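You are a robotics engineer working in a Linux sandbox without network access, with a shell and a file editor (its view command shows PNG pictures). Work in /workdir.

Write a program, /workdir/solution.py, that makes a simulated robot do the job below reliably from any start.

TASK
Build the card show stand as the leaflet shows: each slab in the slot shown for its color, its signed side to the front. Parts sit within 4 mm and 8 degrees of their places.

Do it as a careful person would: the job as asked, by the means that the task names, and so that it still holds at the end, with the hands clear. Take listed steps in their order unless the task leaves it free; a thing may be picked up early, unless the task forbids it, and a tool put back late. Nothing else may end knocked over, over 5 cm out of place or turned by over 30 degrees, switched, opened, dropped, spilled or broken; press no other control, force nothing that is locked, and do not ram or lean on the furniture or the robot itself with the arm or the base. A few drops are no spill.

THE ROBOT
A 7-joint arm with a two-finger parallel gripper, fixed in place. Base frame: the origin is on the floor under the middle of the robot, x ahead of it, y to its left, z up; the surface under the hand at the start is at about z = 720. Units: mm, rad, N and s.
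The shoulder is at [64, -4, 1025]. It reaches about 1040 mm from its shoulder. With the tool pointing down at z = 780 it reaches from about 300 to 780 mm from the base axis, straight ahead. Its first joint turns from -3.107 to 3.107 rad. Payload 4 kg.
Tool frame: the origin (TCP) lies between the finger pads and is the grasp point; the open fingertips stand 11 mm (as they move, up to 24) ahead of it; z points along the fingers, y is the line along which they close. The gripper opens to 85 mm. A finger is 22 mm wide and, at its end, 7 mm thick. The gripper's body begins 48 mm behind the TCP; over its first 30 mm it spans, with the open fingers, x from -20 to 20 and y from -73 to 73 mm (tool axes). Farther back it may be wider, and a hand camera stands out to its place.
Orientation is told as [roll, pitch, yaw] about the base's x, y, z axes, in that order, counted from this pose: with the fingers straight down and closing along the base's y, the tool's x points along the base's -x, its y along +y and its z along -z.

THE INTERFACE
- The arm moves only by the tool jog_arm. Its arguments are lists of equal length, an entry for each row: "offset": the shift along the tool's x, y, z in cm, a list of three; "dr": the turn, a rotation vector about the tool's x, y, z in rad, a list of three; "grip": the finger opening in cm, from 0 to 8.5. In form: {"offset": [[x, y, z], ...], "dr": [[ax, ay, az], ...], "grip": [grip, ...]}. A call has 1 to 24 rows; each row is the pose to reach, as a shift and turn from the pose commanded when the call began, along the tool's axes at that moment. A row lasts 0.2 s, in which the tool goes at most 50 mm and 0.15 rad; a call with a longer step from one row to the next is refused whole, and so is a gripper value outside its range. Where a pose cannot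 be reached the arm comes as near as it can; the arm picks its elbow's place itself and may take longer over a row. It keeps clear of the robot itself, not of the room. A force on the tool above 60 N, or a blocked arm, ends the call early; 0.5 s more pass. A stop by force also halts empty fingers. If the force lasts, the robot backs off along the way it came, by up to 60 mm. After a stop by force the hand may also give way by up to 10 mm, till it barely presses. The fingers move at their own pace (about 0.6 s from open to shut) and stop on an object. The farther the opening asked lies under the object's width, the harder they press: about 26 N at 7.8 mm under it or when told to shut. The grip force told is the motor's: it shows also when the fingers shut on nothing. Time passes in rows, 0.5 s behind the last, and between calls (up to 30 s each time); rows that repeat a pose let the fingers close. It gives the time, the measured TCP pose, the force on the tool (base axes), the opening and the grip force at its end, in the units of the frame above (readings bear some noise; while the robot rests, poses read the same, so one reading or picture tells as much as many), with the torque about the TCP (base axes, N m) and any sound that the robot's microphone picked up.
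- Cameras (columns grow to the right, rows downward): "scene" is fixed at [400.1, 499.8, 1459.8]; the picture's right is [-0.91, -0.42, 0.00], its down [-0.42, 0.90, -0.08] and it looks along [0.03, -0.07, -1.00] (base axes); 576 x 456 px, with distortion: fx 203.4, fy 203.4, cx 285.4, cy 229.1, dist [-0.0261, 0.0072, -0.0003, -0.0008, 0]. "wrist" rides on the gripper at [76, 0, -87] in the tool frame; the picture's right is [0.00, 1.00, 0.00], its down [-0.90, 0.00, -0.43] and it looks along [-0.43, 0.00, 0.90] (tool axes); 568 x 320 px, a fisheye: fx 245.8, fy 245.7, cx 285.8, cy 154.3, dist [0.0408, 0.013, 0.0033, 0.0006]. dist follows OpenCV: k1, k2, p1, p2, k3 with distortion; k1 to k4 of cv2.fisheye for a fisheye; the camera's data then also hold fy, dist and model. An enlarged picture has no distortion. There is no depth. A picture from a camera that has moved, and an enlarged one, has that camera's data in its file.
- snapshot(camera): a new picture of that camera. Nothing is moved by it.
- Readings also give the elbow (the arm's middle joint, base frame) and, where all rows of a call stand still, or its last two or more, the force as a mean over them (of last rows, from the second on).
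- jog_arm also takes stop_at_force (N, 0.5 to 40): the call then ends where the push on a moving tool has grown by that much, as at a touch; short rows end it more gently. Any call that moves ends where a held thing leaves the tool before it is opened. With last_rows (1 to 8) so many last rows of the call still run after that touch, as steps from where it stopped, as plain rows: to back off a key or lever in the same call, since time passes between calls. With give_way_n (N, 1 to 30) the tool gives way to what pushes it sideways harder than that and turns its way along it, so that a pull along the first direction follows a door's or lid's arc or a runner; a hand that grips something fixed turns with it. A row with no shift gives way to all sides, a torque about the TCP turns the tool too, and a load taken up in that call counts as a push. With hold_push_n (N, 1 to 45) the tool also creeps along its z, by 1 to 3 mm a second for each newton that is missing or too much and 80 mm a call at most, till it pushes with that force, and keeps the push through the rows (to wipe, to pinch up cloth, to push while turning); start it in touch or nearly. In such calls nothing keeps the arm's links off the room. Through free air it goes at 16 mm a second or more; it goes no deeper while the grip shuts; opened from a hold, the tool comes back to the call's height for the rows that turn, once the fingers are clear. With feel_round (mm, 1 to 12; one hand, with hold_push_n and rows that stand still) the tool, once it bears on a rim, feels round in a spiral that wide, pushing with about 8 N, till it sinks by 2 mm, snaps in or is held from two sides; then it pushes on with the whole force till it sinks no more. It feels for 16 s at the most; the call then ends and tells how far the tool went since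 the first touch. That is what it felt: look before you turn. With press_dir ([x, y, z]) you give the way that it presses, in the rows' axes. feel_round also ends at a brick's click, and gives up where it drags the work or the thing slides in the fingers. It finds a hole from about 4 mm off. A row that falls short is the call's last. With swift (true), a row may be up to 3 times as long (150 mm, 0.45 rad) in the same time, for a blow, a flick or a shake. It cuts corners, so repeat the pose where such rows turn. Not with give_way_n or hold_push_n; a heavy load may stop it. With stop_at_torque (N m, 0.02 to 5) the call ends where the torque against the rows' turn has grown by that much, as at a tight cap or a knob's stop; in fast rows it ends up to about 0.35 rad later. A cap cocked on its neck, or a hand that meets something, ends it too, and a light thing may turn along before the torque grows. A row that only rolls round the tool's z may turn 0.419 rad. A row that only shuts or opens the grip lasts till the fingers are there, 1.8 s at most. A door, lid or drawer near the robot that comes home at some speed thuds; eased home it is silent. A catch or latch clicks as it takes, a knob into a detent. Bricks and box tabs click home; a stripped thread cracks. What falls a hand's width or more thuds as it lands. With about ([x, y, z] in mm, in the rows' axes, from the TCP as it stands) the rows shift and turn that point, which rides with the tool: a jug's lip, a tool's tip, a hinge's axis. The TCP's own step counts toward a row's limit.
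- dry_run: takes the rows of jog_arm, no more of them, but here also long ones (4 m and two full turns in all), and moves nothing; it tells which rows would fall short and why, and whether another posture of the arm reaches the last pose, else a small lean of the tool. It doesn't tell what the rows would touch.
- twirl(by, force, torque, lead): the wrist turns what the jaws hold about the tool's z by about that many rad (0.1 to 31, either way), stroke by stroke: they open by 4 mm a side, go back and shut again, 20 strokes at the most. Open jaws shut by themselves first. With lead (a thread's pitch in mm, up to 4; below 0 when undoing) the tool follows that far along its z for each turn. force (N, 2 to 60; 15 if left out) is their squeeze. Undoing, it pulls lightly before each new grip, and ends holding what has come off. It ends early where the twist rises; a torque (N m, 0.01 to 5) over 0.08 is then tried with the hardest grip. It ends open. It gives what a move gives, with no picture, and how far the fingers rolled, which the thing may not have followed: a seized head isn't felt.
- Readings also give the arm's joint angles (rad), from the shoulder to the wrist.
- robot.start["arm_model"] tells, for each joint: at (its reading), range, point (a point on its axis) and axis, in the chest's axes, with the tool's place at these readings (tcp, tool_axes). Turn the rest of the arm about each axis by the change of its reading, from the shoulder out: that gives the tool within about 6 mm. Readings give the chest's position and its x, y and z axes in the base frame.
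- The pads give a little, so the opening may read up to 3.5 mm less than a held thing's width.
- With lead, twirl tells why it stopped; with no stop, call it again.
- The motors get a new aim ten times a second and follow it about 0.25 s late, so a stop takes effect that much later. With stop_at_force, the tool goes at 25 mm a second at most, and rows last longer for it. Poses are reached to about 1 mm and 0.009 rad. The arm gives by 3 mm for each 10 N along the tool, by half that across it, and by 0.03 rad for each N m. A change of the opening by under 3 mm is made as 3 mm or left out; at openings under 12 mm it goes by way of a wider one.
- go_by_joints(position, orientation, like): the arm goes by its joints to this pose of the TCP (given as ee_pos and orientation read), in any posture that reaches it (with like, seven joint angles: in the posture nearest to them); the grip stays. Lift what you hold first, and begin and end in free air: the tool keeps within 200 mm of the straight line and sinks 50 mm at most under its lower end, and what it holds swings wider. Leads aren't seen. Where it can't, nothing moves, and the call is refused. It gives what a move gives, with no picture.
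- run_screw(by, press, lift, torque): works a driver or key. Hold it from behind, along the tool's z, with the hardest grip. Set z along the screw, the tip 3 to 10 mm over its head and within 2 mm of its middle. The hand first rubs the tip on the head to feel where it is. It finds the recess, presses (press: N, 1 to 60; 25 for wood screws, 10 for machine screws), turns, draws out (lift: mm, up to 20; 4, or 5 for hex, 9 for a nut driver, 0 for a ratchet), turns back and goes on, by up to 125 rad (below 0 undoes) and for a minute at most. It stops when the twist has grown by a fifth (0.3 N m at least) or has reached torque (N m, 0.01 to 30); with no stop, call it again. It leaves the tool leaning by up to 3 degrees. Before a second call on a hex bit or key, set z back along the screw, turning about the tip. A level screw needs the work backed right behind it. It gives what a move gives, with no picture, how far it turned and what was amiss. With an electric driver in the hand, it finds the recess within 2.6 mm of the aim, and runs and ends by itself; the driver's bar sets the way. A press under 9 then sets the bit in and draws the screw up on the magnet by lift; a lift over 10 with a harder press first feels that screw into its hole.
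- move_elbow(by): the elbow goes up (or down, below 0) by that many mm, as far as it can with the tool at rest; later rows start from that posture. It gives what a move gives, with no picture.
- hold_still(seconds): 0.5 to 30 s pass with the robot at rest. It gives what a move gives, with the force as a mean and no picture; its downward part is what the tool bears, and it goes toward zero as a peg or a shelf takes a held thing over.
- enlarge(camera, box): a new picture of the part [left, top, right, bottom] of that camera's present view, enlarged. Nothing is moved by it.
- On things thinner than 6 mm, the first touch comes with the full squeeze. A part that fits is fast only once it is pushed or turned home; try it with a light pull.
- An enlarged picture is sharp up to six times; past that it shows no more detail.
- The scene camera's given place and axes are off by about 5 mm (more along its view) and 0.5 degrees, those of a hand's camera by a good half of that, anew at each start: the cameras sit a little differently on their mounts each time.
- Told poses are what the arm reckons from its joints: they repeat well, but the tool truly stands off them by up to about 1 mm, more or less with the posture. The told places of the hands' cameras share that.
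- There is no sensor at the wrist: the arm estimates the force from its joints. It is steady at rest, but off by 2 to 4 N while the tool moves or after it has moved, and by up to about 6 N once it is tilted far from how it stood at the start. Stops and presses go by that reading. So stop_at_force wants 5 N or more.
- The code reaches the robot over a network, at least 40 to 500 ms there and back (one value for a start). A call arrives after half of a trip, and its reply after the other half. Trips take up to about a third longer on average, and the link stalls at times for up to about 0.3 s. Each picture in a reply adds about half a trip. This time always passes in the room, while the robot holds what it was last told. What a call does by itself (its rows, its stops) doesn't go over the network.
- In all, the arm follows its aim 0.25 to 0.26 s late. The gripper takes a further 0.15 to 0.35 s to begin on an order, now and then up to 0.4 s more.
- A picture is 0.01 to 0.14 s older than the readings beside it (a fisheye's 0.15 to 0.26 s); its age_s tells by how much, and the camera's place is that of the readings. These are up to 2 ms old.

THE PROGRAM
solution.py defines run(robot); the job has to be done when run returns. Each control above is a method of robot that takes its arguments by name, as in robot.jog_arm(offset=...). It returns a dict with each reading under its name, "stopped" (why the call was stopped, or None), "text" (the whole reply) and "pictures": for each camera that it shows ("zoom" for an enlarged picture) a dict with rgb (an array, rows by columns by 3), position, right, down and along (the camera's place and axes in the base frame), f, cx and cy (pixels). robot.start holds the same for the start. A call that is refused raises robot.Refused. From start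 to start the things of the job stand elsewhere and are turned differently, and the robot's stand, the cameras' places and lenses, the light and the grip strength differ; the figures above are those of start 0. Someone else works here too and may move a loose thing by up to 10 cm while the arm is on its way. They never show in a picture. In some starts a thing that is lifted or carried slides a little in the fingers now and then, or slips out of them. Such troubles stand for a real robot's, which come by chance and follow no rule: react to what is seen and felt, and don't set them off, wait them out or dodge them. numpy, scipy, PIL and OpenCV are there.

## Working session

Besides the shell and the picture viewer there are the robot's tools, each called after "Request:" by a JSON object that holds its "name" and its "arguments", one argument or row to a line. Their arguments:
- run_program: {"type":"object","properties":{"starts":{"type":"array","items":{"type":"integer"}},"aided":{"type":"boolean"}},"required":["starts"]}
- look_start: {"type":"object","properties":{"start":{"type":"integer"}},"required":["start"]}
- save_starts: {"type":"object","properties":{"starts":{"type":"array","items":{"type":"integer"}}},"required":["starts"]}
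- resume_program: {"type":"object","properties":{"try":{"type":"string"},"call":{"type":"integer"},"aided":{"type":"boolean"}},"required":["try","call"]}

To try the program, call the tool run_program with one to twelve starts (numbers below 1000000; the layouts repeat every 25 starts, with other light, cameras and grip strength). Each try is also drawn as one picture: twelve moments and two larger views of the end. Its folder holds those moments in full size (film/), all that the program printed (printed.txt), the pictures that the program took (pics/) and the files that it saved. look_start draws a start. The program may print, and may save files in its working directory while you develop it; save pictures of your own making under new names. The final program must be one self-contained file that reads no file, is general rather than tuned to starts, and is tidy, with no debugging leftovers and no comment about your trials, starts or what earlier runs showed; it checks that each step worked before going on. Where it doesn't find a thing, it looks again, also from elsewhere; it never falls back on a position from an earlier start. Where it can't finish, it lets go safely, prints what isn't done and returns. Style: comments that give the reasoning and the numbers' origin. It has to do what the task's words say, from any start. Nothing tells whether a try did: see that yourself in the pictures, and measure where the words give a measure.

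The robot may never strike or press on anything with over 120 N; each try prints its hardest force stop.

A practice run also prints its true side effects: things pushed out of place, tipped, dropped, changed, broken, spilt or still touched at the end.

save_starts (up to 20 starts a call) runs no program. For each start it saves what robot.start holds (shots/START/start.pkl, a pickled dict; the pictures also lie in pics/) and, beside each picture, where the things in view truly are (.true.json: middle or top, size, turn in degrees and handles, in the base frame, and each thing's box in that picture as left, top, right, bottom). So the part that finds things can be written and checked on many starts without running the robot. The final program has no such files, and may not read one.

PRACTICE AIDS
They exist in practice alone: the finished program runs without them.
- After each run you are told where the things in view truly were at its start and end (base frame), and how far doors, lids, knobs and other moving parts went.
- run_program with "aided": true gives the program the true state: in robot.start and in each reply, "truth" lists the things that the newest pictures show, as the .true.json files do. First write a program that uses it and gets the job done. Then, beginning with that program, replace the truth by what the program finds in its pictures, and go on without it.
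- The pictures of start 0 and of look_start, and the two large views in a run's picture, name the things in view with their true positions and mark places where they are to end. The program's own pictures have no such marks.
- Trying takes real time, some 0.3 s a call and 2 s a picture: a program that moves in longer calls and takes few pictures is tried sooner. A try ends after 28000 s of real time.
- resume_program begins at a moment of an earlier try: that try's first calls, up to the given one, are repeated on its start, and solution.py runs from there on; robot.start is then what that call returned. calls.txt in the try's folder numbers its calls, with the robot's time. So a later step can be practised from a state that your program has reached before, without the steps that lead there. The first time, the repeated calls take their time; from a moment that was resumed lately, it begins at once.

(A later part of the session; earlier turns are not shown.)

```bash
cd /workdir; ls -la . src runs; cat src/a_geom.py
```

```text
.:
total 12372
drwxr-xr-x  7 agent agent     4096 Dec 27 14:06 .
drwxr-xr-x 22 root  root      4096 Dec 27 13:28 ..
-rw-r--r--  1 agent agent 12587214 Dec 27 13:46 Z0.pkl
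-rw-r--r--  1 agent agent      448 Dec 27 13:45 cal0.npy
-rw-r--r--  1 agent agent     2961 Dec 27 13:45 cal0.py
-rw-r--r--  1 agent agent     1949 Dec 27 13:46 cal1.py
-rw-r--r--  1 agent agent     1887 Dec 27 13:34 cam.py
-rw-r--r--  1 agent agent     1118 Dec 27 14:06 dev_overlay.py
-rw-r--r--  1 agent agent     1087 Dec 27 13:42 meas.py
-rw-r--r--  1 agent agent      363 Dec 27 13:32 montage.py
-rw-r--r--  1 agent agent     1401 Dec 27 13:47 mot.py
drwxr-xr-x  2 agent agent     4096 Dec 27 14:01 pics
drwxr-xr-x 20 agent agent     4096 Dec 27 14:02 runs
drwxr-xr-x 14 agent agent     4096 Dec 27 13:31 shots
-rw-r--r--  1 agent agent     3989 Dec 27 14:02 solution.py
drwxr-xr-x  2 agent agent     4096 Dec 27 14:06 src
drwxr-xr-x  3 agent agent     4096 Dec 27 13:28 start0
-rw-r--r--  1 agent agent     1032 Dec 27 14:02 t1.py
-rw-r--r--  1 agent agent     1175 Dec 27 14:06 t2.py
-rw-r--r--  1 agent agent     1060 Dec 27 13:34 truthsum.py

runs:
total 80
drwxr-xr-x 20 agent agent 4096 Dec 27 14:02 .
drwxr-xr-x  7 agent agent 4096 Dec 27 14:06 ..
drwxr-xr-x  3 agent agent 4096 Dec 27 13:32 002_start1
drwxr-xr-x  4 agent agent 4096 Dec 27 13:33 003_start1
drwxr-xr-x  4 agent agent 4096 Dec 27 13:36 004_start0
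drwxr-xr-x  4 agent agent 4096 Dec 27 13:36 004_start10
drwxr-xr-x  4 agent agent 4096 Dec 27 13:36 004_start2
drwxr-xr-x  4 agent agent 4096 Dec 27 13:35 004_start3
drwxr-xr-x  4 agent agent 4096 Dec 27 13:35 004_start4
drwxr-xr-x  4 agent agent 4096 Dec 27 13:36 004_start5
drwxr-xr-x  4 agent agent 4096 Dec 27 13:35 004_start6
drwxr-xr-x  4 agent agent 4096 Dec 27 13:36 004_start7
drwxr-xr-x  4 agent agent 4096 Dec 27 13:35 004_start8
drwxr-xr-x  4 agent agent 4096 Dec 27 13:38 005_start0
drwxr-xr-x  4 agent agent 4096 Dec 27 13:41 006_start0
drwxr-xr-x  4 agent agent 4096 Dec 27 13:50 007_start0
drwxr-xr-x  4 agent agent 4096 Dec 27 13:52 008_start0
drwxr-xr-x  4 agent agent 4096 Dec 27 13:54 009_start0
drwxr-xr-x  4 agent agent 4096 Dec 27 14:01 010_start5
drwxr-xr-x  4 agent agent 4096 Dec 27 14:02 011_start5

src:
total 48
drwxr-xr-x 2 agent agent  4096 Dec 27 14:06 .
drwxr-xr-x 7 agent agent  4096 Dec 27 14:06 ..
-rw-r--r-- 1 agent agent  8497 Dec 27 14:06 a_geom.py
-rw-r--r-- 1 agent agent  5006 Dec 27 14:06 b_parts.py
-rw-r--r-- 1 agent agent 18251 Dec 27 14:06 c_vision.py
"""Builds the card show stand from its kit, in the order of the leaflet.

Every part is a small box model. The models are laid over the cameras' pictures
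to find the parts, to see how they sit in the fingers and to check them once they
are in place; the same boxes tell whether a grasp or a path is clear.
Units are mm, rad and N. A pose is a 4 x 4 matrix.
"""
import itertools

import cv2
import numpy as np
from scipy.ndimage import gaussian_filter1d, map_coordinates
from scipy.spatial.transform import Rotation

# ----------------------------------------------------------------------------
# Poses
# ----------------------------------------------------------------------------
X, Y, Z = np.eye(3)
inv = np.linalg.inv
norm = np.linalg.norm


def frame(at=(0, 0, 0), turn=(0, 0, 0)):
    """The pose with this origin and this rotation vector."""
    pose = np.eye(4)
    pose[:3, :3] = Rotation.from_rotvec(np.array(turn, float)).as_matrix()
    pose[:3, 3] = at
    return pose


def put(pose, points):
    """Points given in a pose's axes, in its parent's axes."""
    return np.asarray(points, float) @ pose[:3, :3].T + pose[:3, 3]


def shifted(pose, by):
    return frame(by) @ pose


def turned(pose, turn, about):
    """The pose after a turn about a point, both given in the parent's axes."""
    return frame(about, turn) @ frame(-np.asarray(about, float)) @ pose


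def turn_of(pose):
    return Rotation.from_matrix(pose[:3, :3]).as_rotvec()


def heading(vector):
    return np.arctan2(vector[1], vector[0])


def wrap(angle):
    return (angle + np.pi) % (2 * np.pi) - np.pi


def unit(vectors):
    return vectors / (norm(vectors, axis=-1, keepdims=True) + 1e-12)


def between(a, b, share):
    """The pose that share of the way from a to b."""
    step = inv(a) @ b
    return a @ frame(step[:3, 3] * share, turn_of(step) * share)


# ----------------------------------------------------------------------------
# Solids made of boxes
# ----------------------------------------------------------------------------
class Solid:
    """A set of boxes, each a pose and three half sizes."""

    def __init__(self, boxes=()):
        self.poses = np.array([b[0] for b in boxes], float).reshape(-1, 4, 4)
        self.halves = np.array([b[1] for b in boxes], float).reshape(-1, 3)
        self._dots = None

    def at(self, pose):
        moved = Solid(list(zip(pose @ self.poses, self.halves)))
        if self._dots is not None:
            moved._dots = put(pose, self._dots)
        return moved

    def __add__(self, other):
        both = Solid(list(zip(self.poses, self.halves)) + list(zip(other.poses, other.halves)))
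        both._dots = np.vstack([self.dots(), other.dots()])
        return both

    def dots(self):
        """Points along all edges: boxes first touch with a corner or an edge."""
        if self._dots is None:
            found = [np.zeros((0, 3))]
            for pose, half in zip(self.poses, self.halves):
                gap = 3.0 if half.min() < 16 else 8.0
                for axis in range(3):
                    count = int(np.ceil(2 * half[axis] / gap)) + 1
                    for signs in itertools.product((-1, 1), repeat=2):
                        line = np.tile(np.insert(signs, axis, 0) * half, (count, 1))
                        line[:, axis] = np.linspace(-half[axis], half[axis], count)
                        found.append(put(pose, line))
            self._dots = np.vstack(found)
        return self._dots

    def local(self, points):
        """The points in every box's own axes: boxes x points x 3."""
        return (points[None] - self.poses[:, None, :3, 3]) @ self.poses[:, :3, :3]

    def distance(self, points):
        """From each point to the nearest box; below 0 inside."""
        if not len(self.halves) or not len(points):
            return np.full(len(points), np.inf)
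        out = np.abs(self.local(points)) - self.halves[:, None]
        return (norm(np.maximum(out, 0), axis=2) + np.minimum(out.max(2), 0)).min(0)

    def near(self, low, high):
        """Those of the boxes that reach into this upright block of space."""
        span = np.einsum("bij,bj->bi", np.abs(self.poses[:, :3, :3]), self.halves)
        middle = self.poses[:, :3, 3]
        keep = np.all((middle + span > low) & (middle - span < high), axis=1)
        return Solid(list(zip(self.poses[keep], self.halves[keep])))

    def gap(self, other, enough=30.0):
        """The clearance between two solids, counted up to `enough`."""
        least = enough
        for a, b in ((self, other), (other, self)):
            dots = a.dots()
            if len(dots):
                b = b.near(dots.min(0) - enough, dots.max(0) + enough)
                for pose, half in zip(b.poses, b.halves):
                    out = np.abs((dots - pose[:3, 3]) @ pose[:3, :3]) - half
                    out = out[out.max(1) < least] if least > 0 else out[out.max(1) < 0]
                    if len(out):
                        apart = norm(np.maximum(out, 0), axis=1) + np.minimum(out.max(1), 0)
                        least = min(least, apart.min())
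        return least

    def hides(self, eye, points, grow=0.0):
        """Which points lie behind a box, seen from the eye."""
        if not len(self.halves) or not len(points):
            return np.zeros(len(points), bool)
        start = self.local(eye[None])
        way = self.local(points) - start + 1e-9
        half = self.halves[:, None] + grow
        a, b = (-half - start) / way, (half - start) / way
        enter, leave = np.minimum(a, b).max(2), np.maximum(a, b).min(2)
        return ((enter < leave) & (enter < 1) & (leave > 0)).any(0)


def box(x, y, z):
    """An upright box from three ranges; a single number stands for +- that much."""
    low, high = np.array([(-r, r) if np.isscalar(r) else r for r in (x, y, z)], float).T
    return frame((low + high) / 2), (high - low) / 2


# ----------------------------------------------------------------------------
# The hand
# ----------------------------------------------------------------------------
CAMERA_AT = np.array([76.0, 0.0, -87.0])      # in the tool's axes, as specified
CAMERA_ALONG = unit(np.array([-0.43, 0.0, 0.903]))
FULL_OPEN = 85.0


def linkage(width):
    """Fingertip z and the (y, z) of a finger's joints at this opening.

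    Each finger rides on a parallelogram. Its link lengths give the specified
    outline: tips 11 mm (open) to 24 mm (shut) ahead of the TCP, y up to 73 mm.
    """
    inward = (FULL_OPEN - width) / 2
    forward = np.sqrt(57.5 ** 2 - (37 - inward) ** 2) - 44
    swing = np.arctan2(37, 44) - np.arctan2(37 - inward, 44 + forward)
    knuckle = (30.6 + 31.7 * np.cos(swing - 0.117), -83.5 + 31.7 * np.sin(swing - 0.117))
    outer = (68.2 - inward, forward - 40.0)
    inner = (50.2 - inward, forward - 33.5)
    return 11.0 + forward, knuckle, outer, inner


def link(a, b, side, half_x, radius):
    """The box round a link from a to b. Its ends are round, so they count half."""
    a, b = np.array([0, side * a[0], a[1]]), np.array([0, side * b[0], b[1]])
    lean = np.arctan2(-(b - a)[1], (b - a)[2])
    return frame((a + b) / 2, X * lean), (half_x, radius, norm(b - a) / 2 + radius / 2)


_hands = {}


def hand(width):
    """The gripper, its camera and the wrist, in the tool's axes."""
    width = int(round(np.clip(width, 0, FULL_OPEN)))
    if width not in _hands:
        tip, knuckle, outer, inner = linkage(width)
        # Measured on side views: palm, body, wrist, the camera with its bracket,
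        # the wrist's own camera housing and the plug box on the far side.
        boxes = [box(15, 22, (-66, -48)), box(16, 42, (-96, -66)), box(37, 38, (-150, -96)),
                 box(46, 46, (-330, -150)), box((62, 98), 18, (-116, -80)),
                 box((30, 66), 8, (-127, -100)), box((30, 82), 52, (-190, -130)),
                 box((-55, -30), 19, (-122, -80))]
        for side in (-1, 1):
            pad = sorted((side * width / 2, side * (width / 2 + 7)))
            back = sorted((side * (width / 2 + 7), side * (width / 2 + 13.5)))
            boxes += [box(11, pad, (tip - 37.5, tip)), box(7.5, back, (tip - 42, tip - 6)),
                      link(inner, outer, side, 13.5, 6), link(outer, knuckle, side, 13.5, 6),
                      link(knuckle, (30.6, -83.5), side, 13.5, 6),
                      link(inner, (13.2, -77.5), side, 19.5, 6)]
        _hands[width] = Solid(boxes)
        _hands[width].dots()
    return _hands[width]
```

```bash
cd /workdir; cat src/b_parts.py src/c_vision.py; cat dev_overlay.py; cat t2.py
```

```text
# ----------------------------------------------------------------------------
# The kit. Sizes were measured with the hand camera. In every part x runs along
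# the stand, y from its front to its back and z up.
# ----------------------------------------------------------------------------
TABLE = 720.0
BASE_TOP, FOAM_TOP, RACK_FLOOR = TABLE + 24, TABLE + 20, TABLE + 6
POST_X, SLOT_X, ROW = 103.0, 44.0, 58.0       # holes and slots from the middle; row pitch
TALL, SHORT = 115.0, 50.0                     # posts, from shoulder to shoulder
FOOT, TENON = 15.0, 18.0                      # their lower and upper tenons
RAIL_HIGH, SLOT_DEEP, SLAB_HIGH, CAP = 22.0, 15.0, 136.0, 28.0
SLOT = (81.5, 7.5)

# Hues in degrees, with the table's wood balanced to TABLE_RGB, and how far they stray.
TABLE_RGB = np.array([200.0, 172.0, 120.0])
HUES = {"red": (354, 13), "orange": (24, 11), "yellow": (50, 11), "green": (135, 35),
        "blue": (220, 20), "purple": (272, 25), "walnut": (13, 13), "oak": (37, 14)}


class Shape:
    """A kind of part: the room that it takes and the edges that a camera can see."""

    def __init__(self, kind, colour):
        self.kind, self.colour = kind, colour
        self.boxes, self.opaque, self.samples = [], [], []

    def edge(self, a, b, first, second, gap, radius=0.0, rim=False, faint=False):
        """Samples along an edge; first and second are the normals of its faces."""
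        count = max(4, int(norm(b - a) / gap))
        margin = min(0.2, 2.5 / norm(b - a))
        for share in np.linspace(margin, 1 - margin, count):
            self.samples.append([*(a + (b - a) * share), *unit(b - a), *first, *second,
                                 radius, rim, faint])

    def block(self, x, y, z, gap, radius=0.0, skip=(), faint=False):
        """Adds a box. Edges of the faces in skip, as (axis, sign), adjoin another box."""
        pose, half = box(x, y, z)
        self.boxes.append((pose, half))
        if not faint:
            self.opaque.append((pose, half - 0.3 * radius - 0.15))
        axes = np.eye(3)
        for along in range(3):
            i, j = [k for k in range(3) if k != along]
            for si, sj in itertools.product((-1, 1), repeat=2):
                if (i, si) not in skip and (j, sj) not in skip:
                    middle = pose[:3, 3] + si * half[i] * axes[i] + sj * half[j] * axes[j]
                    reach = half[along] * axes[along]
                    self.edge(middle - reach, middle + reach, si * axes[i], sj * axes[j],
                              gap, radius, faint=faint)
        return self

    def hole(self, x, y, z, size, face=Z):
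        """Adds the rim of a hole, which shows as a step into the dark."""
        middle = np.array([x, y, z], float)
        for out, along, far, long in ((X, Y, *size), (Y, X, *size[::-1])):
            for sign in (-1, 1):
                side = middle + sign * out * far / 2
                self.edge(side - along * long / 2, side + along * long / 2, face, -sign * out,
                          5.0, rim=True)
        return self

    def done(self):
        table = np.array(self.samples, float)
        self.point, self.tangent, self.first, self.second = np.split(table[:, :12], 4, axis=1)
        self.radius, self.rim, self.faint = table[:, 12], table[:, 13] > 0, table[:, 14] > 0
        self.solid, self.body = Solid(self.boxes), Solid(self.opaque)
        dots = self.solid.dots()
        self.low, self.high = dots.min(0), dots.max(0)
        self.middle = (self.low + self.high) / 2
        return self


def base_shape():
    """Origin: the middle of its top."""
    shape = Shape("base", "walnut").block(125, 85, (-24, 0), 9, skip=[(2, -1)])
    for side in (-1, 1):
        shape.hole(side * SLOT_X, -ROW, 0, SLOT)
        for y in (0, ROW):
            shape.hole(side * POST_X, y, 0, (12.7, 12.7))
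    return shape.done()


def post_shape(length):
    """Origin: the middle of its lower shoulder. Both tenons end in a chamfer."""
    shape = Shape("post", "oak").block(10, 10, (0, length), 3, radius=1.0)
    shape.block(4, 4, (length, length + TENON - 1.2), 2.5, skip=[(2, -1), (2, 1)])
    shape.block(2.8, 2.8, (length + TENON - 1.2, length + TENON), 2.5, skip=[(2, -1)])
    return shape.block(6, 6, (-FOOT + 1.2, 0), 2.5, skip=[(2, -1), (2, 1)]).done()


def rail_shape():
    """Origin: the middle of its underside. The end holes go right through."""
    shape = Shape("rail", "walnut").block(119, 15, (0, RAIL_HIGH), 6)
    for side in (-1, 1):
        shape.hole(side * SLOT_X, 0, RAIL_HIGH, SLOT)
        shape.hole(side * POST_X, 0, RAIL_HIGH, (8.8, 8.8))
        shape.hole(side * POST_X, 0, 0, (8.8, 8.8), face=-Z)
    return shape.done()


def slab_shape(colour):
    """Origin: the middle of its foot. A clear case under a coloured cap; signed side -y."""
    shape = Shape("slab", colour).block(40, 3.2, (SLAB_HIGH - CAP, SLAB_HIGH), 3, radius=0.8)
    return shape.block(40, 3, (0, SLAB_HIGH - CAP), 8, skip=[(2, 1)], faint=True).done()


# ----------------------------------------------------------------------------
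# Pictures
# ----------------------------------------------------------------------------
class View:
    """A picture and its camera. mount corrects the camera's told pose."""

    def __init__(self, picture, mount=np.eye(4), tool=None, width=0.0, gain=None):
        self.rgb = picture["rgb"].astype(np.float32)
        self.size = np.array(self.rgb.shape[1::-1])
        self.focal = np.array([picture["f"], picture.get("fy", picture["f"])], float)
        self.centre = np.array([picture["cx"], picture["cy"]], float)
        self.dist = np.array(picture["dist"], float) if "dist" in picture else None
        self.fisheye = picture.get("model") == "fisheye"
        axes = np.array([picture["right"], picture["down"], picture["along"]], float).T
        self.told = frame(picture["position"], Rotation.from_matrix(axes).as_rotvec())
        self.pose = self.told @ mount
        self.tool = tool
        self.fingers = Solid() if tool is None else hand(width).at(tool)
        # The camera sits inside its own box, which hides nothing.
        clear = [b for b in zip(self.fingers.poses, self.fingers.halves)
                 if Solid([b]).distance(self.told[None, :3, 3])[0] > 20]
        self.fingers = Solid(clear)
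        self.gain = np.ones(3) if gain is None else gain
        self._tones, self._colours = None, {}

    @property
    def eye(self):
        return self.pose[:3, 3]

    def pixels(self, points, pose=None):
        pose = self.pose if pose is None else pose
        seen = (np.asarray(points, float) - pose[:3, 3]) @ pose[:3, :3]
        if self.fisheye:
            off = np.hypot(seen[..., 0], seen[..., 1])[..., None] + 1e-9
            angle = np.arctan2(off, seen[..., 2:])
            bent = angle * np.polyval([*self.dist[::-1], 1], angle ** 2)
            return seen[..., :2] * bent / off * self.focal + self.centre
        flat = seen[..., :2] / np.maximum(seen[..., 2:], 1e-3)
        if self.dist is not None:
            k1, k2, _, _, k3 = self.dist      # the tangential terms stay under a pixel
            flat = flat * np.polyval([k3, k2, k1, 1], np.minimum((flat ** 2).sum(-1), 9))[..., None]
        return flat * self.focal + self.centre

    def at_height(self, pixels, z):
        """Where the rays through these pixels meet a level plane; nan if they do not."""
        flat = (np.asarray(pixels, float) - self.centre) / self.focal
        if self.dist is not None:
            undo = cv2.fisheye.undistortPoints if self.fisheye else cv2.undistortPoints
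            flat = undo(flat[:, None], np.eye(3), self.dist)[:, 0]
        rays = np.c_[flat, np.ones(len(flat))] @ self.pose[:3, :3].T
        far = (z - self.eye[2]) / np.where(rays[:, 2] < -1e-3, rays[:, 2], np.nan)
        return self.eye + rays * far[:, None]

    def shows(self, pixels, margin=2):
        return np.all((pixels > margin) & (pixels < self.size - 1 - margin), axis=-1)

    def grain(self, point):
        """The size of a pixel at that point, in mm."""
        return norm(point - self.eye, axis=-1) / self.focal[0]

    def lookup(self, layer, pixels):
        column = np.clip(np.rint(pixels[..., 0]), 0, self.size[0] - 1).astype(int)
        row = np.clip(np.rint(pixels[..., 1]), 0, self.size[1] - 1).astype(int)
        return layer[row, column]

    @property
    def tones(self):
        """Log brightness and two log colour ratios: edges then look alike in any light.

        Colour counts more, as shadows change mostly the brightness.
        """
        if self._tones is None:
            r, g, b = np.log(cv2.GaussianBlur(self.rgb, (0, 0), 0.6) + 14).transpose(2, 0, 1)
            self._tones = np.dstack([(r + g + b) / 3, 1.6 * (r - g), (r + g) / 2 - b])
        return self._tones

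    def colour(self, name):
        """How much each pixel looks like this colour, from 0 to 1."""
        if name not in self._colours:
            rgb = cv2.GaussianBlur(self.rgb, (0, 0), 0.7) * self.gain.astype(np.float32)
            hue, saturation, value = cv2.split(cv2.cvtColor(rgb / 255, cv2.COLOR_RGB2HSV))
            middle, spread = HUES[name]
            off = np.abs((hue - middle + 180) % 360 - 180) / spread
            # The table's wood has a saturation of 0.4, and hues near it need more to count.
            least = {"orange": 0.55, "yellow": 0.55, "oak": 0.42, "walnut": 0.15}.get(name, 0.25)
            self._colours[name] = (np.clip((1.25 - off) / 0.5, 0, 1)
                                   * np.clip((saturation - least) / 0.12, 0, 1)
                                   * np.clip((value - 0.06) / 0.06, 0, 1))
        return self._colours[name]

    def balance(self):
        """Channel gains that undo the colour cast, taken from the table's wood."""
        hue, saturation, value = cv2.split(cv2.cvtColor(self.rgb / 255, cv2.COLOR_RGB2HSV))
        wood = ((hue > 25) & (hue < 58) & (saturation > 0.2) & (saturation < 0.6)
                & (value > 0.3) & (value < 0.97))
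        if wood.sum() < 500:
            return np.ones(3)
        gain = TABLE_RGB / np.median(self.rgb[wood], axis=0)
        return gain / gain.mean()


# ----------------------------------------------------------------------------
# Laying a model over a picture
# ----------------------------------------------------------------------------
def outline(shape, eyes, chosen=slice(None)):
    """The edges as seen from each eye (given in the part's axes).

    Returns their points, the direction from the part (or from a hole's rim) outward
    across the line of sight, whether they face the eye, and whether they stand against
    what is behind the part rather than between two of its faces.
    """
    point, tangent = shape.point[chosen], shape.tangent[chosen]
    first, second, rim = shape.first[chosen], shape.second[chosen], shape.rim[chosen]
    sight = unit(eyes[:, None] - point)
    a, b = (sight * first).sum(-1), (sight * second).sum(-1)
    facing = np.where(rim, a > 0.25, (a > 0.02) | (b > 0.02))
    border = rim | (a <= 0.02) | (b <= 0.02)
    corner = np.where(rim[:, None], second, first + second)
    across = unit(np.cross(tangent, sight))
    across *= np.where((across * corner).sum(-1, keepdims=True) < 0, -1, 1)
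    # A rounded edge shows where the line of sight grazes it.
    graze = np.where(border[..., None], across, unit(corner))
    return point + shape.radius[chosen, None] * (graze - corner), across, facing, border


def contrast(view, shape, poses, step, by_colour=False, chosen=None):
    """For many poses at once: how strongly the picture changes across the model's edges.

    The two sides are probed `step` mm off, so a pose that far out still scores.
    """
    if chosen is None:
        chosen = np.flatnonzero(~shape.faint)
    layer = view.colour(shape.colour) if by_colour else view.tones
    scores = []
    for batch in np.array_split(poses, 1 + len(poses) * len(chosen) // 200000):
        turns, places = batch[:, :3, :3], batch[:, :3, 3]
        eyes = np.einsum("kji,kj->ki", turns, view.eye - places)
        point, across, facing, border = outline(shape, eyes, chosen)
        point = point @ turns.transpose(0, 2, 1) + places[:, None]
        across = across @ turns.transpose(0, 2, 1)
        reach = np.maximum(step, 1.2 * view.grain(point))[..., None]
        inner = view.pixels(point - across * np.minimum(reach, 3.0 if shape.kind == "slab" else 99))
        outer = view.pixels(point + across * reach)
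        inside, outside = view.lookup(layer, inner), view.lookup(layer, outer)
        rim = shape.rim[chosen]
        if by_colour:
            bright = view.tones[..., 0]
            darker = np.clip((view.lookup(bright, inner) - view.lookup(bright, outer)) / 0.5, 0, 1)
            value = np.where(rim, inside * darker, inside - outside)
        else:
            change = np.where(rim, inside[..., 0] - outside[..., 0], norm(inside - outside, axis=-1))
            value = np.clip(change, 0, None) / (np.abs(change) + 0.25)
        counted = facing & border
        scores.append((value * counted * view.shows(outer)).sum(1) / (counted.sum(1) + 1e-6))
    return np.concatenate(scores)


def scatter(pose, pivot, steps):
    """The pose moved by each row of steps: a shift and a turn about the pivot, in its own axes."""
    moves = np.tile(np.eye(4), (len(steps), 1, 1))
    moves[:, :3, :3] = Rotation.from_rotvec(steps[:, 3:]).as_matrix()
    moves[:, :3, 3] = steps[:, :3] + pivot - moves[:, :3, :3] @ pivot
    return pose @ moves


def visible(view, shape, pose, others):
    """The edge samples that nothing hides: their numbers, points, outward directions, kinds."""
    eye = put(inv(pose), view.eye)
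    point, across, facing, border = (a[0] for a in outline(shape, eye[None]))
    chosen = np.flatnonzero(facing & view.shows(view.pixels(put(pose, point)), 4))
    there = put(pose, point[chosen])
    lifted = point[chosen] + 0.5 * unit(eye - point[chosen])
    hidden = (shape.body.hides(eye, lifted) | view.fingers.hides(view.eye, there, 0.8)
              | others.hides(view.eye, put(pose, lifted), 0.2))
    chosen = chosen[~hidden]
    return chosen, point[chosen], across[chosen], border[chosen]


def climb(view, shape, pose, spread, others=Solid(), pivot=None, by_colour=False):
    """The best-scoring pose within the spread (shifts and turns in the part's axes)."""
    chosen = visible(view, shape, pose, others)[0]
    chosen = chosen[~shape.faint[chosen]]
    if len(chosen) < 8:
        return pose, 0.0
    chosen = chosen[::1 + len(chosen) // 110]
    pivot = shape.point[chosen].mean(0) if pivot is None else pivot
    spread = np.array(spread, float)
    lever = np.median(norm(shape.point[chosen] - pivot, axis=1))
    size = max(spread[:3].max(), spread[3:].max() * lever)
    dice = np.random.default_rng(0)
    steps = dice.uniform(-1, 1, (1500, 6)) * spread
    steps[0] = 0
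    for shrink in (0.22, 0.11, 0.055, 0.03):
        score = contrast(view, shape, scatter(pose, pivot, steps), max(0.4, size * shrink),
                         by_colour, chosen)
        # Among equals, the pose nearest to the expected one wins.
        score -= 0.02 * ((steps / (spread + 1e-9)) ** 2).max(1)
        best = steps[np.argsort(-score)[:12]]
        steps = np.repeat(best, 40, axis=0) + dice.normal(0, 0.7, (480, 6)) * spread * shrink
        steps[::40] = best
    return scatter(pose, pivot, best[:1])[0], score.max()


class Sighting:
    """The picture's edges near the model's, found to a fraction of a pixel."""

    def __init__(self, view, shape, pose, others, reach):
        self.view = view
        chosen, self.point, across, self.border = visible(view, shape, pose, others)
        self.rim, self.faint = shape.rim[chosen], shape.faint[chosen]
        there = put(pose, self.point)
        at = view.pixels(there)
        along = unit(view.pixels(put(pose, self.point + shape.tangent[chosen])) - at)
        self.normal = along[:, ::-1] * [1, -1]
        outward = view.pixels(put(pose, self.point + across)) - at
        self.normal *= np.where((outward * self.normal).sum(1, keepdims=True) < 0, -1, 1)
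        self.grain = view.grain(there)
        self.found, self.strength = at, np.zeros(len(at))
        if not len(at):
            return
        limit = np.maximum(reach / self.grain, 1.5)[:, None]
        offsets = np.arange(-np.ceil(limit.max()) - 2, np.ceil(limit.max()) + 2.1, 0.5)
        line = at[:, None] + self.normal[:, None] * offsets[:, None]
        strip = np.stack([line + along[:, None] * k for k in (-1.5, 0, 1.5)])
        profile = np.stack([map_coordinates(view.tones[..., c], [strip[..., 1], strip[..., 0]],
                                            order=1, mode="nearest").mean(0) for c in range(3)], -1)
        # Log tones pull an edge toward its dark side, so it is located on plain ones.
        plain = np.stack([map_coordinates(view.rgb[..., c], [strip[..., 1], strip[..., 0]],
                                          order=1, mode="nearest").mean(0) for c in range(3)], -1)
        slope = 2 * gaussian_filter1d(profile, 1.4, axis=1, order=1)
        steep = norm(gaussian_filter1d(plain, 1.6, axis=1, order=1), axis=-1)
        strength = np.where(self.rim[:, None], -slope[..., 0], norm(slope, axis=-1))
        peak = (steep >= np.roll(steep, 1, 1)) & (steep > np.roll(steep, -1, 1))
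        merit = np.clip(strength, 0, 0.15) * peak * np.clip(1 - 0.7 * (offsets / limit) ** 2, 0, 1)
        merit[np.abs(offsets) > limit] = 0
        rows, top = np.arange(len(at)), np.clip(merit.argmax(1), 1, len(offsets) - 2)
        left, middle, right = (steep[rows, top + k] for k in (-1, 0, 1))
        fraction = np.clip(0.5 * (left - right) / (left - 2 * middle + right - 1e-9), -1, 1)
        self.found = at + self.normal * (offsets[top] + 0.5 * fraction)[:, None]
        self.strength = np.where(merit[rows, top] > 0, strength[rows, top], 0)

    def misses(self, pose, camera=None):
        """From each model edge to the edge found, in mm."""
        at = self.view.pixels(put(pose, self.point), camera)
        return ((self.found - at) * self.normal).sum(1) * self.grain

    def weights(self):
        """One over each miss's scatter. Noise gives slopes of 0.01 a pixel, edges 0.03 to 0.3."""
        scatter_mm = np.hypot(0.3 * self.grain, 0.15) * np.where(self.border, 1, 2.5)
        return np.clip((self.strength - 0.015) / 0.035, 0, 1) / scatter_mm

    def agreement(self, pose):
        """How many of the model's firm outer edges the picture confirms, and of how many."""
        firm = self.border & ~self.faint
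        near = np.abs(self.misses(pose)) < np.maximum(0.6, 0.9 * self.grain)
        return (firm & near & (self.strength > 0.025)).sum(), firm.sum()


def solve(misses, weights, prior, start):
    """Robust least squares with a Gaussian prior of these widths round zero."""
    values, free = start.copy(), np.flatnonzero(prior > 0)
    for _ in range(4):
        now = misses(values) * weights
        slopes = np.zeros((len(now), len(free)))
        for column, k in enumerate(free):
            nudged = values.copy()
            nudged[k] += prior[k] * 1e-3
            slopes[:, column] = (misses(nudged) * weights - now) / 1e-3
        trust = 1 / (1 + (now / max(1.5, 2.5 * np.median(np.abs(now[weights > 0])))) ** 2) ** 2
        # Neighbouring samples share their errors: about four of them tell as much as one.
        normal = slopes.T @ (slopes * trust[:, None]) / 4 + np.eye(len(free))
        pull = slopes.T @ (now * trust) / 4 + values[free] / prior[free]
        values[free] -= np.linalg.solve(normal, pull) * prior[free]
    return values


def fit(views, shape, pose, prior, others=Solid(), pivot=None, reach=2.5, start=None):
    """Refines a pose that is right to within `reach` mm.

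    prior: how far it may be out (shifts, turns; 0 is fixed). Returns the pose and the
    share of its edges that the pictures confirm.
    """
    pivot = shape.middle if pivot is None else pivot
    prior, values = np.array(prior, float), np.zeros(6)
    if start is not None:
        move = inv(pose) @ start
        values = np.r_[put(move, pivot) - pivot, turn_of(move)] * (prior > 0)

    def moved(step):
        return scatter(pose, pivot, step[None])[0]

    for limit in (reach, min(reach, 1.2), 0.7):
        seen = [Sighting(view, shape, moved(values), others, limit) for view in views]
        weights = np.concatenate([s.weights() for s in seen])
        if (weights > 0).sum() < 8:
            return pose, 0.0
        values = solve(lambda step: np.concatenate([s.misses(moved(step)) for s in seen]),
                       weights, prior, values)
    good, total = np.sum([s.agreement(moved(values)) for s in seen], axis=0)
    return moved(values), good / max(total, 12)


def candidates(view, shape, lying, others=Solid(), around=None, within=None, count=3):
    """Searches a picture for a part that lies like this pose, at any place and heading."""
    mask = view.colour(shape.colour) > 0.5
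    if len(rows) < 5:
        return []
    corners = put(lying, shape.solid.dots())
    anchor = put(lying, shape.point[~shape.faint].mean(0))
    spots = view.at_height(np.c_[columns, rows], anchor[2])
    far = norm(spots[:, :2], axis=1)
    spots = spots[(far > 250) & (far < 1000)]             # the table within reach
    if around is not None:
        spots = spots[norm(spots[:, :2] - around[:2], axis=1) < within]
    if not len(spots):
        return []
    extent = np.ptp(corners[:, :2], axis=0)
    cell = 9.0 if shape.kind == "base" else 5.0 if shape.kind == "rail" else 3.5
    while True:
        cells = np.unique(np.rint(spots[:, :2] / cell), axis=0) * cell
        if len(cells) <= 2500:
            break
        cell *= 1.2
    upright = lying[2, 2] > 0.9
    period = np.pi / 2 if shape.kind == "post" and upright else np.pi if upright else 2 * np.pi
    turn = min(0.2, 2.6 * cell / extent.max())
    poses = np.array([turned(lying, Z * a, anchor) for a in np.arange(0, period, turn)])
    poses = np.repeat(poses[None], len(cells), axis=0)
    poses[..., :2, 3] += (cells - anchor[:2])[:, None]
    poses = poses.reshape(-1, 4, 4)
    chosen = np.flatnonzero(~shape.faint & ~shape.rim
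                            & (put(lying, shape.point)[:, 2] > corners[:, 2].min() + FOOT + 0.5
                               if shape.kind == "post" and upright else True))
    score = contrast(view, shape, poses, 0.8 * cell, True, chosen[::1 + len(chosen) // 48])
    up = np.abs(lying[2, :3]) > 0.9                       # the part's own upward axis
    spread = np.r_[1.5 * cell * ~up, 1.5 * turn * up]
    found = []
    places = poses[:, :3, :3] @ shape.middle + poses[:, :3, 3]
    for _ in range(2 * count):
        best = score.argmax()
        if score[best] < 0.1:
            break
        flips = (0, np.pi) if shape.kind == "base" else (0,)
        found.append(max((climb(view, shape, turned(poses[best], Z * a, places[best]), spread,
                                others, by_colour=True) for a in flips), key=lambda f: f[1]))
        score[norm(places - places[best], axis=1) < max(20, extent.min() * 0.7)] = 0
    return sorted(found, key=lambda f: -f[1])[:count]
def draw_solid(im,proj,solid,col=(0,255,0),s=1):
    for pose,half in zip(solid.poses,solid.halves):
        C=np.array(list(itertools.product((-1,1),repeat=3)))*half
        for i in range(8):
            for j in range(i):
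                if bin(i^j).count('1')==1:
                    uv=(proj(put(pose,np.linspace(C[i],C[j],8)))+.5)*s-.5
                    if np.abs(uv).max()<1e4: cv2.polylines(im,[np.round(uv*16).astype(np.int32)],False,col,1,cv2.LINE_AA,4)
def draw_fit(im,view,shape,pose,others=Solid(),s=1):
    S=Sighting(view,shape,pose,others,0.7)
    if not len(S.point): return
    at=view.pixels(put(pose,S.point)); m=np.abs(S.misses(pose))
    for a,mm,st,b,g in zip(at,m,S.strength,S.border,S.grain):
        good=mm<max(.6,.9*g) and st>.025
        col=((0,255,0) if b else (255,255,0)) if good else ((0,0,255) if b else (255,0,255))
        cv2.circle(im,tuple(np.round(((a+.5)*s-.5)*16).astype(int)),14,col,-1,cv2.LINE_AA,4)
def bgr(view,s=1):
    im=np.clip(view.rgb[:,:,::-1],0,255).astype(np.uint8).copy()
    return cv2.resize(im,None,fx=s,fy=s,interpolation=cv2.INTER_CUBIC) if s!=1 else im
for f in ['src/a_geom.py','src/b_parts.py','src/c_vision.py','dev_overlay.py']: exec(open(f).read())
import pickle,json,time
np.set_printoptions(precision=2,suppress=True)
S={'display base':(base_shape(),744),'slotted rail':(rail_shape(),740),'tall post':(post_shape(TALL),740),'short post':(post_shape(SHORT),740)}
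for c in ['red','yellow','green','blue','orange','purple']: S[c]=(slab_shape(c),726)
slabi={'red':0,'yellow':1,'green':2,'blue':3,'orange':4,'purple':5}
for s in range(12):
    d=pickle.load(open(f'shots/{s}/start.pkl','rb')); T=json.load(open(f'shots/{s}/pics/000_scene.true.json'))['things']
    v=View(d['pictures']['scene']); v.gain=v.balance(); out=[]; t0=time.time()
    for n,(sh,z) in S.items():
        C=candidates(v,sh,frame((0,0,z)))
        tr=[t for t in T if t['name']==n] if n not in slabi else [t for t in T if 'slab' in t['name']]
        out.append(n[:7]+' '+','.join('%.0f(%.2f)'%(min(norm(put(p,sh.middle)[:2]-t['centre'][:2]) for t in tr),sc) for p,sc in C[:2]))
        if n=='display base': out[-1]+=' dy %.0f'%np.degrees(wrap(heading(C[0][0][:3,0])-np.radians(tr[0]['yaw'])))
    print(s,v.gain,' | '.join(out),round(time.time()-t0))
```

```bash
cd /workdir; cat mot.py; cat solution.py; cat shots/0/pics/*scene*.true.json | head -150
```

```text
from scipy.spatial.transform import Rotation as Rot
import time
R0=np.diag([-1.,1,-1])
def pose_of(r): return np.array(r['ee_pos'],float), Rot.from_euler('xyz',r['orientation']).as_matrix()@R0
def tool(yaw,tilt=0.): return Rot.from_euler('z',yaw).as_matrix()@R0@Rot.from_euler('y',tilt).as_matrix()
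class Arm:
    def __init__(s,robot): s.r=robot; s.last=robot.start; s.grip=8.5
    def go(s,p,R,grip=None,step=40,**kw):
        if grip is not None: s.grip=grip
        p0,Ra=pose_of(s.last)
        d=Ra.T@(np.array(p,float)-p0); w=Rot.from_matrix(Ra.T@R).as_rotvec()
        n=int(max(1,np.ceil(np.linalg.norm(d)/step),np.ceil(np.linalg.norm(w)/0.14)))
        f=list(np.arange(1,n+1)/n)+[1]
        t=time.time()
        s.last=s.r.jog_arm(offset=[list(d*k/10) for k in f],dr=[list(w*k) for k in f],grip=[s.grip]*len(f),**kw)
        p1,R1=pose_of(s.last)
        print('go',np.round(p,1),'err',np.round(p1-p,1),np.round(Rot.from_matrix(R1@R.T).as_rotvec(),4),'F',s.last['force'],'w',s.last['width'],s.last['stopped'],list(s.last['pictures']),'q',s.last['joint angles'],round(time.time()-t,1),s.last['time'])
        return s.last
    def fine(s,p,R,n=3):
        for i in range(n): s.go(p,R)
    def hand(s,g):
        s.grip=g; s.last=s.r.jog_arm(offset=[[0,0,0]]*2,dr=[[0,0,0]]*2,grip=[g,g]); print('grip',g,s.last['width'],s.last['grasp_force'],s.last['force'],s.last['ee_pos'],s.last['time'])
import numpy as np, cv2, json
def load(png):
    d=json.load(open(png[:-4]+'.json'))
    d={k:(np.array(v,float) if isinstance(v,list) else v) for k,v in d.items()}
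    d['rgb']=cv2.imread(png)[:,:,::-1].copy()
    return d
def axes(p): return np.array([p['right'],p['down'],p['along']],float)
def project(p,P):
    P=np.atleast_2d(np.asarray(P,float))
    c=(P-p['position'])@axes(p).T
    fy=p.get('fy',p['f'])
    if p.get('model')=='fisheye':
        r=np.hypot(c[:,0],c[:,1])+1e-12; th=np.arctan2(r,c[:,2]); k=p['dist']
        td=th*(1+k[0]*th**2+k[1]*th**4+k[2]*th**6+k[3]*th**8)
        x,y=c[:,0]*td/r,c[:,1]*td/r
    else:
        x,y=c[:,0]/c[:,2],c[:,1]/c[:,2]
        if 'dist' in p:
            k1,k2,p1,p2,k3=p['dist']; r2=x*x+y*y; s=1+k1*r2+k2*r2**2+k3*r2**3
            x,y=x*s+2*p1*x*y+p2*(r2+2*x*x),y*s+p1*(r2+2*y*y)+2*p2*x*y
    return np.stack([x*p['f']+p['cx'],y*fy+p['cy']],1)
def rays(p,uv):
    uv=np.atleast_2d(np.asarray(uv,float))
    K=np.array([[p['f'],0,p['cx']],[0,p.get('fy',p['f']),p['cy']],[0,0,1]])
    if p.get('model')=='fisheye': n=cv2.fisheye.undistortPoints(uv[:,None],K,np.array(p['dist'],float))[:,0]
    elif 'dist' in p: n=cv2.undistortPoints(uv[:,None],K,np.array(p['dist'],float))[:,0]
    else: n=(uv-[p['cx'],p['cy']])/p['f']
    d=np.c_[n,np.ones(len(n))]@axes(p)
    return d/np.linalg.norm(d,axis=1,keepdims=True)
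def onplane(p,uv,z):
    d=rays(p,uv); t=(z-p['position'][2])/d[:,2]
    return p['position']+d*t[:,None]
def ortho(p,c,yaw,z,w,h,res):
    u=np.array([np.cos(yaw),np.sin(yaw),0]); v=np.array([-np.sin(yaw),np.cos(yaw),0])
    xs=np.arange(-w/2,w/2+1e-6,res); ys=-np.arange(-h/2,h/2+1e-6,res)
    X,Y=np.meshgrid(xs,ys)
    P=np.array([c[0],c[1],z])+X.reshape(-1,1)*u+Y.reshape(-1,1)*v
    uv=project(p,P).astype(np.float32)
    return cv2.remap(p['rgb'],uv[:,0].reshape(X.shape),uv[:,1].reshape(X.shape),cv2.INTER_CUBIC)
from scipy.spatial.transform import Rotation as Rot
import time
R0=np.diag([-1.,1,-1])
def pose_of(r): return np.array(r['ee_pos'],float), Rot.from_euler('xyz',r['orientation']).as_matrix()@R0
def tool(yaw,tilt=0.): return Rot.from_euler('z',yaw).as_matrix()@R0@Rot.from_euler('y',tilt).as_matrix()
class Arm:
    def __init__(s,robot): s.r=robot; s.last=robot.start; s.grip=8.5
    def go(s,p,R,grip=None,step=40,**kw):
        if grip is not None: s.grip=grip
        p0,Ra=pose_of(s.last)
        d=Ra.T@(np.array(p,float)-p0); w=Rot.from_matrix(Ra.T@R).as_rotvec()
        n=int(max(1,np.ceil(np.linalg.norm(d)/step),np.ceil(np.linalg.norm(w)/0.14)))
        f=list(np.arange(1,n+1)/n)+[1]
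        t=time.time()
        s.last=s.r.jog_arm(offset=[list(d*k/10) for k in f],dr=[list(w*k) for k in f],grip=[s.grip]*len(f),**kw)
        p1,R1=pose_of(s.last)
        print('go',np.round(p,1),'err',np.round(p1-p,1),np.round(Rot.from_matrix(R1@R.T).as_rotvec(),4),'F',s.last['force'],'w',s.last['width'],s.last['stopped'],list(s.last['pictures']),'q',s.last['joint angles'],round(time.time()-t,1),s.last['time'])
        return s.last
    def fine(s,p,R,n=3):
        for i in range(n): s.go(p,R)
    def hand(s,g):
        s.grip=g; s.last=s.r.jog_arm(offset=[[0,0,0]]*2,dr=[[0,0,0]]*2,grip=[g,g]); print('grip',g,s.last['width'],s.last['grasp_force'],s.last['force'],s.last['ee_pos'],s.last['time'])
import pickle
def run(robot):
    a=Arm(robot); log=[]
    sc=robot.start['pictures']['scene']
    P=np.array([450,400,1000.])
    d=P+[0,0,40]-sc['position']; yaw=np.arctan2(d[1],d[0]); el=np.arctan2(-d[2],np.hypot(d[0],d[1]))
    def pic(m=45):
        a.last=robot.hold_still(seconds=0.5)
        p,R=pose_of(a.last)
        uv=project(sc,[p-R[:,2]*55])[0]
        r=robot.enlarge(camera='scene',box=[int(uv[0]-m),int(uv[1]-m),int(uv[0]+m),int(uv[1]+m)]); log.append((a.last,r))
    a.go(P,tool(-1.7),grip=0.65)
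    a.go(P,tool(yaw-np.pi,-el)); pic()
    a.hand(3.0); pic()
    a.go(P,tool(yaw-np.pi,-el)@Rot.from_euler('z',-np.pi/2).as_matrix()); pic(60)
    pickle.dump(log,open('log.pkl','wb'))
{"time_s": 0.0, "things": [{"name": "display base", "centre": [441.0, 252.0, 732.0], "size": [250.0, 170.0, 24.0], "yaw": -41.0, "tilt": 0, "foot_top_z": [720.0, 744.0], "box": [270, 141, 340, 222]}, {"name": "short post", "centre": [263.0, 536.0, 766.0], "size": [20.0, 20.0, 83.0], "yaw": -52.0, "tilt": 0, "foot_top_z": [725.0, 808.0], "box": [315, 270, 324, 278]}, {"name": "short post", "centre": [226.0, 583.0, 766.0], "size": [20.0, 20.0, 83.0], "yaw": -52.0, "tilt": 0, "foot_top_z": [725.0, 808.0], "box": [319, 286, 329, 296]}, {"name": "slotted rail", "centre": [139.0, 478.0, 751.0], "size": [238.0, 30.0, 22.0], "yaw": -52.0, "tilt": 0, "foot_top_z": [740.0, 762.0], "box": [344, 238, 372, 309]}, {"name": "tall post", "centre": [299.0, 488.0, 799.0], "size": [20.0, 20.0, 148.0], "yaw": -52.0, "tilt": 0, "foot_top_z": [725.0, 873.0], "box": [310, 252, 323, 262]}, {"name": "tall post", "centre": [189.0, 631.0, 799.0], "size": [20.0, 20.0, 148.0], "yaw": -52.0, "tilt": 0, "foot_top_z": [725.0, 873.0], "box": [323, 304, 338, 323]}, {"name": "slotted rail", "centre": [193.0, 520.0, 751.0], "size": [238.0, 30.0, 22.0], "yaw": -52.0, "tilt": 0, "foot_top_z": [740.0, 762.0], "box": [325, 243, 353, 314]}, {"name": "autograph slab", "centre": [635.0, -11.0, 794.0], "size": [80.0, 6.0, 136.0], "yaw": -56.0, "tilt": 0, "foot_top_z": [726.0, 862.0], "box": [283, 61, 289, 108]}, {"name": "autograph slab", "centre": [631.0, 111.0, 794.0], "size": [80.0, 6.0, 136.0], "yaw": 124.0, "tilt": 0, "foot_top_z": [726.0, 862.0], "box": [268, 94, 275, 137]}, {"name": "autograph slab", "centre": [581.0, -47.0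, 794.0], "size": [80.0, 6.0, 136.0], "yaw": 124.0, "tilt": 0, "foot_top_z": [726.0, 862.0], "box": [300, 58, 308, 105]}, {"name": "autograph slab", "centre": [689.0, 25.0, 794.0], "size": [80.0, 6.0, 136.0], "yaw": -56.0, "tilt": 0, "foot_top_z": [726.0, 862.0], "box": [263, 65, 270, 108]}, {"name": "autograph slab", "centre": [523.0, 39.0, 794.0], "size": [80.0, 6.0, 136.0], "yaw": -56.0, "tilt": 0, "foot_top_z": [726.0, 862.0], "box": [305, 87, 314, 131]}, {"name": "autograph slab", "centre": [577.0, 75.0, 794.0], "size": [80.0, 6.0, 136.0], "yaw": -56.0, "tilt": 0, "foot_top_z": [726.0, 862.0], "box": [288, 90, 294, 134]}, {"name": "foam block", "centre": [192.0, 519.0, 730.0], "size": [256.0, 190.0, 20.0], "yaw": -52.0, "tilt": 0, "foot_top_z": [720.0, 740.0], "box": [303, 236, 373, 319]}]}
```

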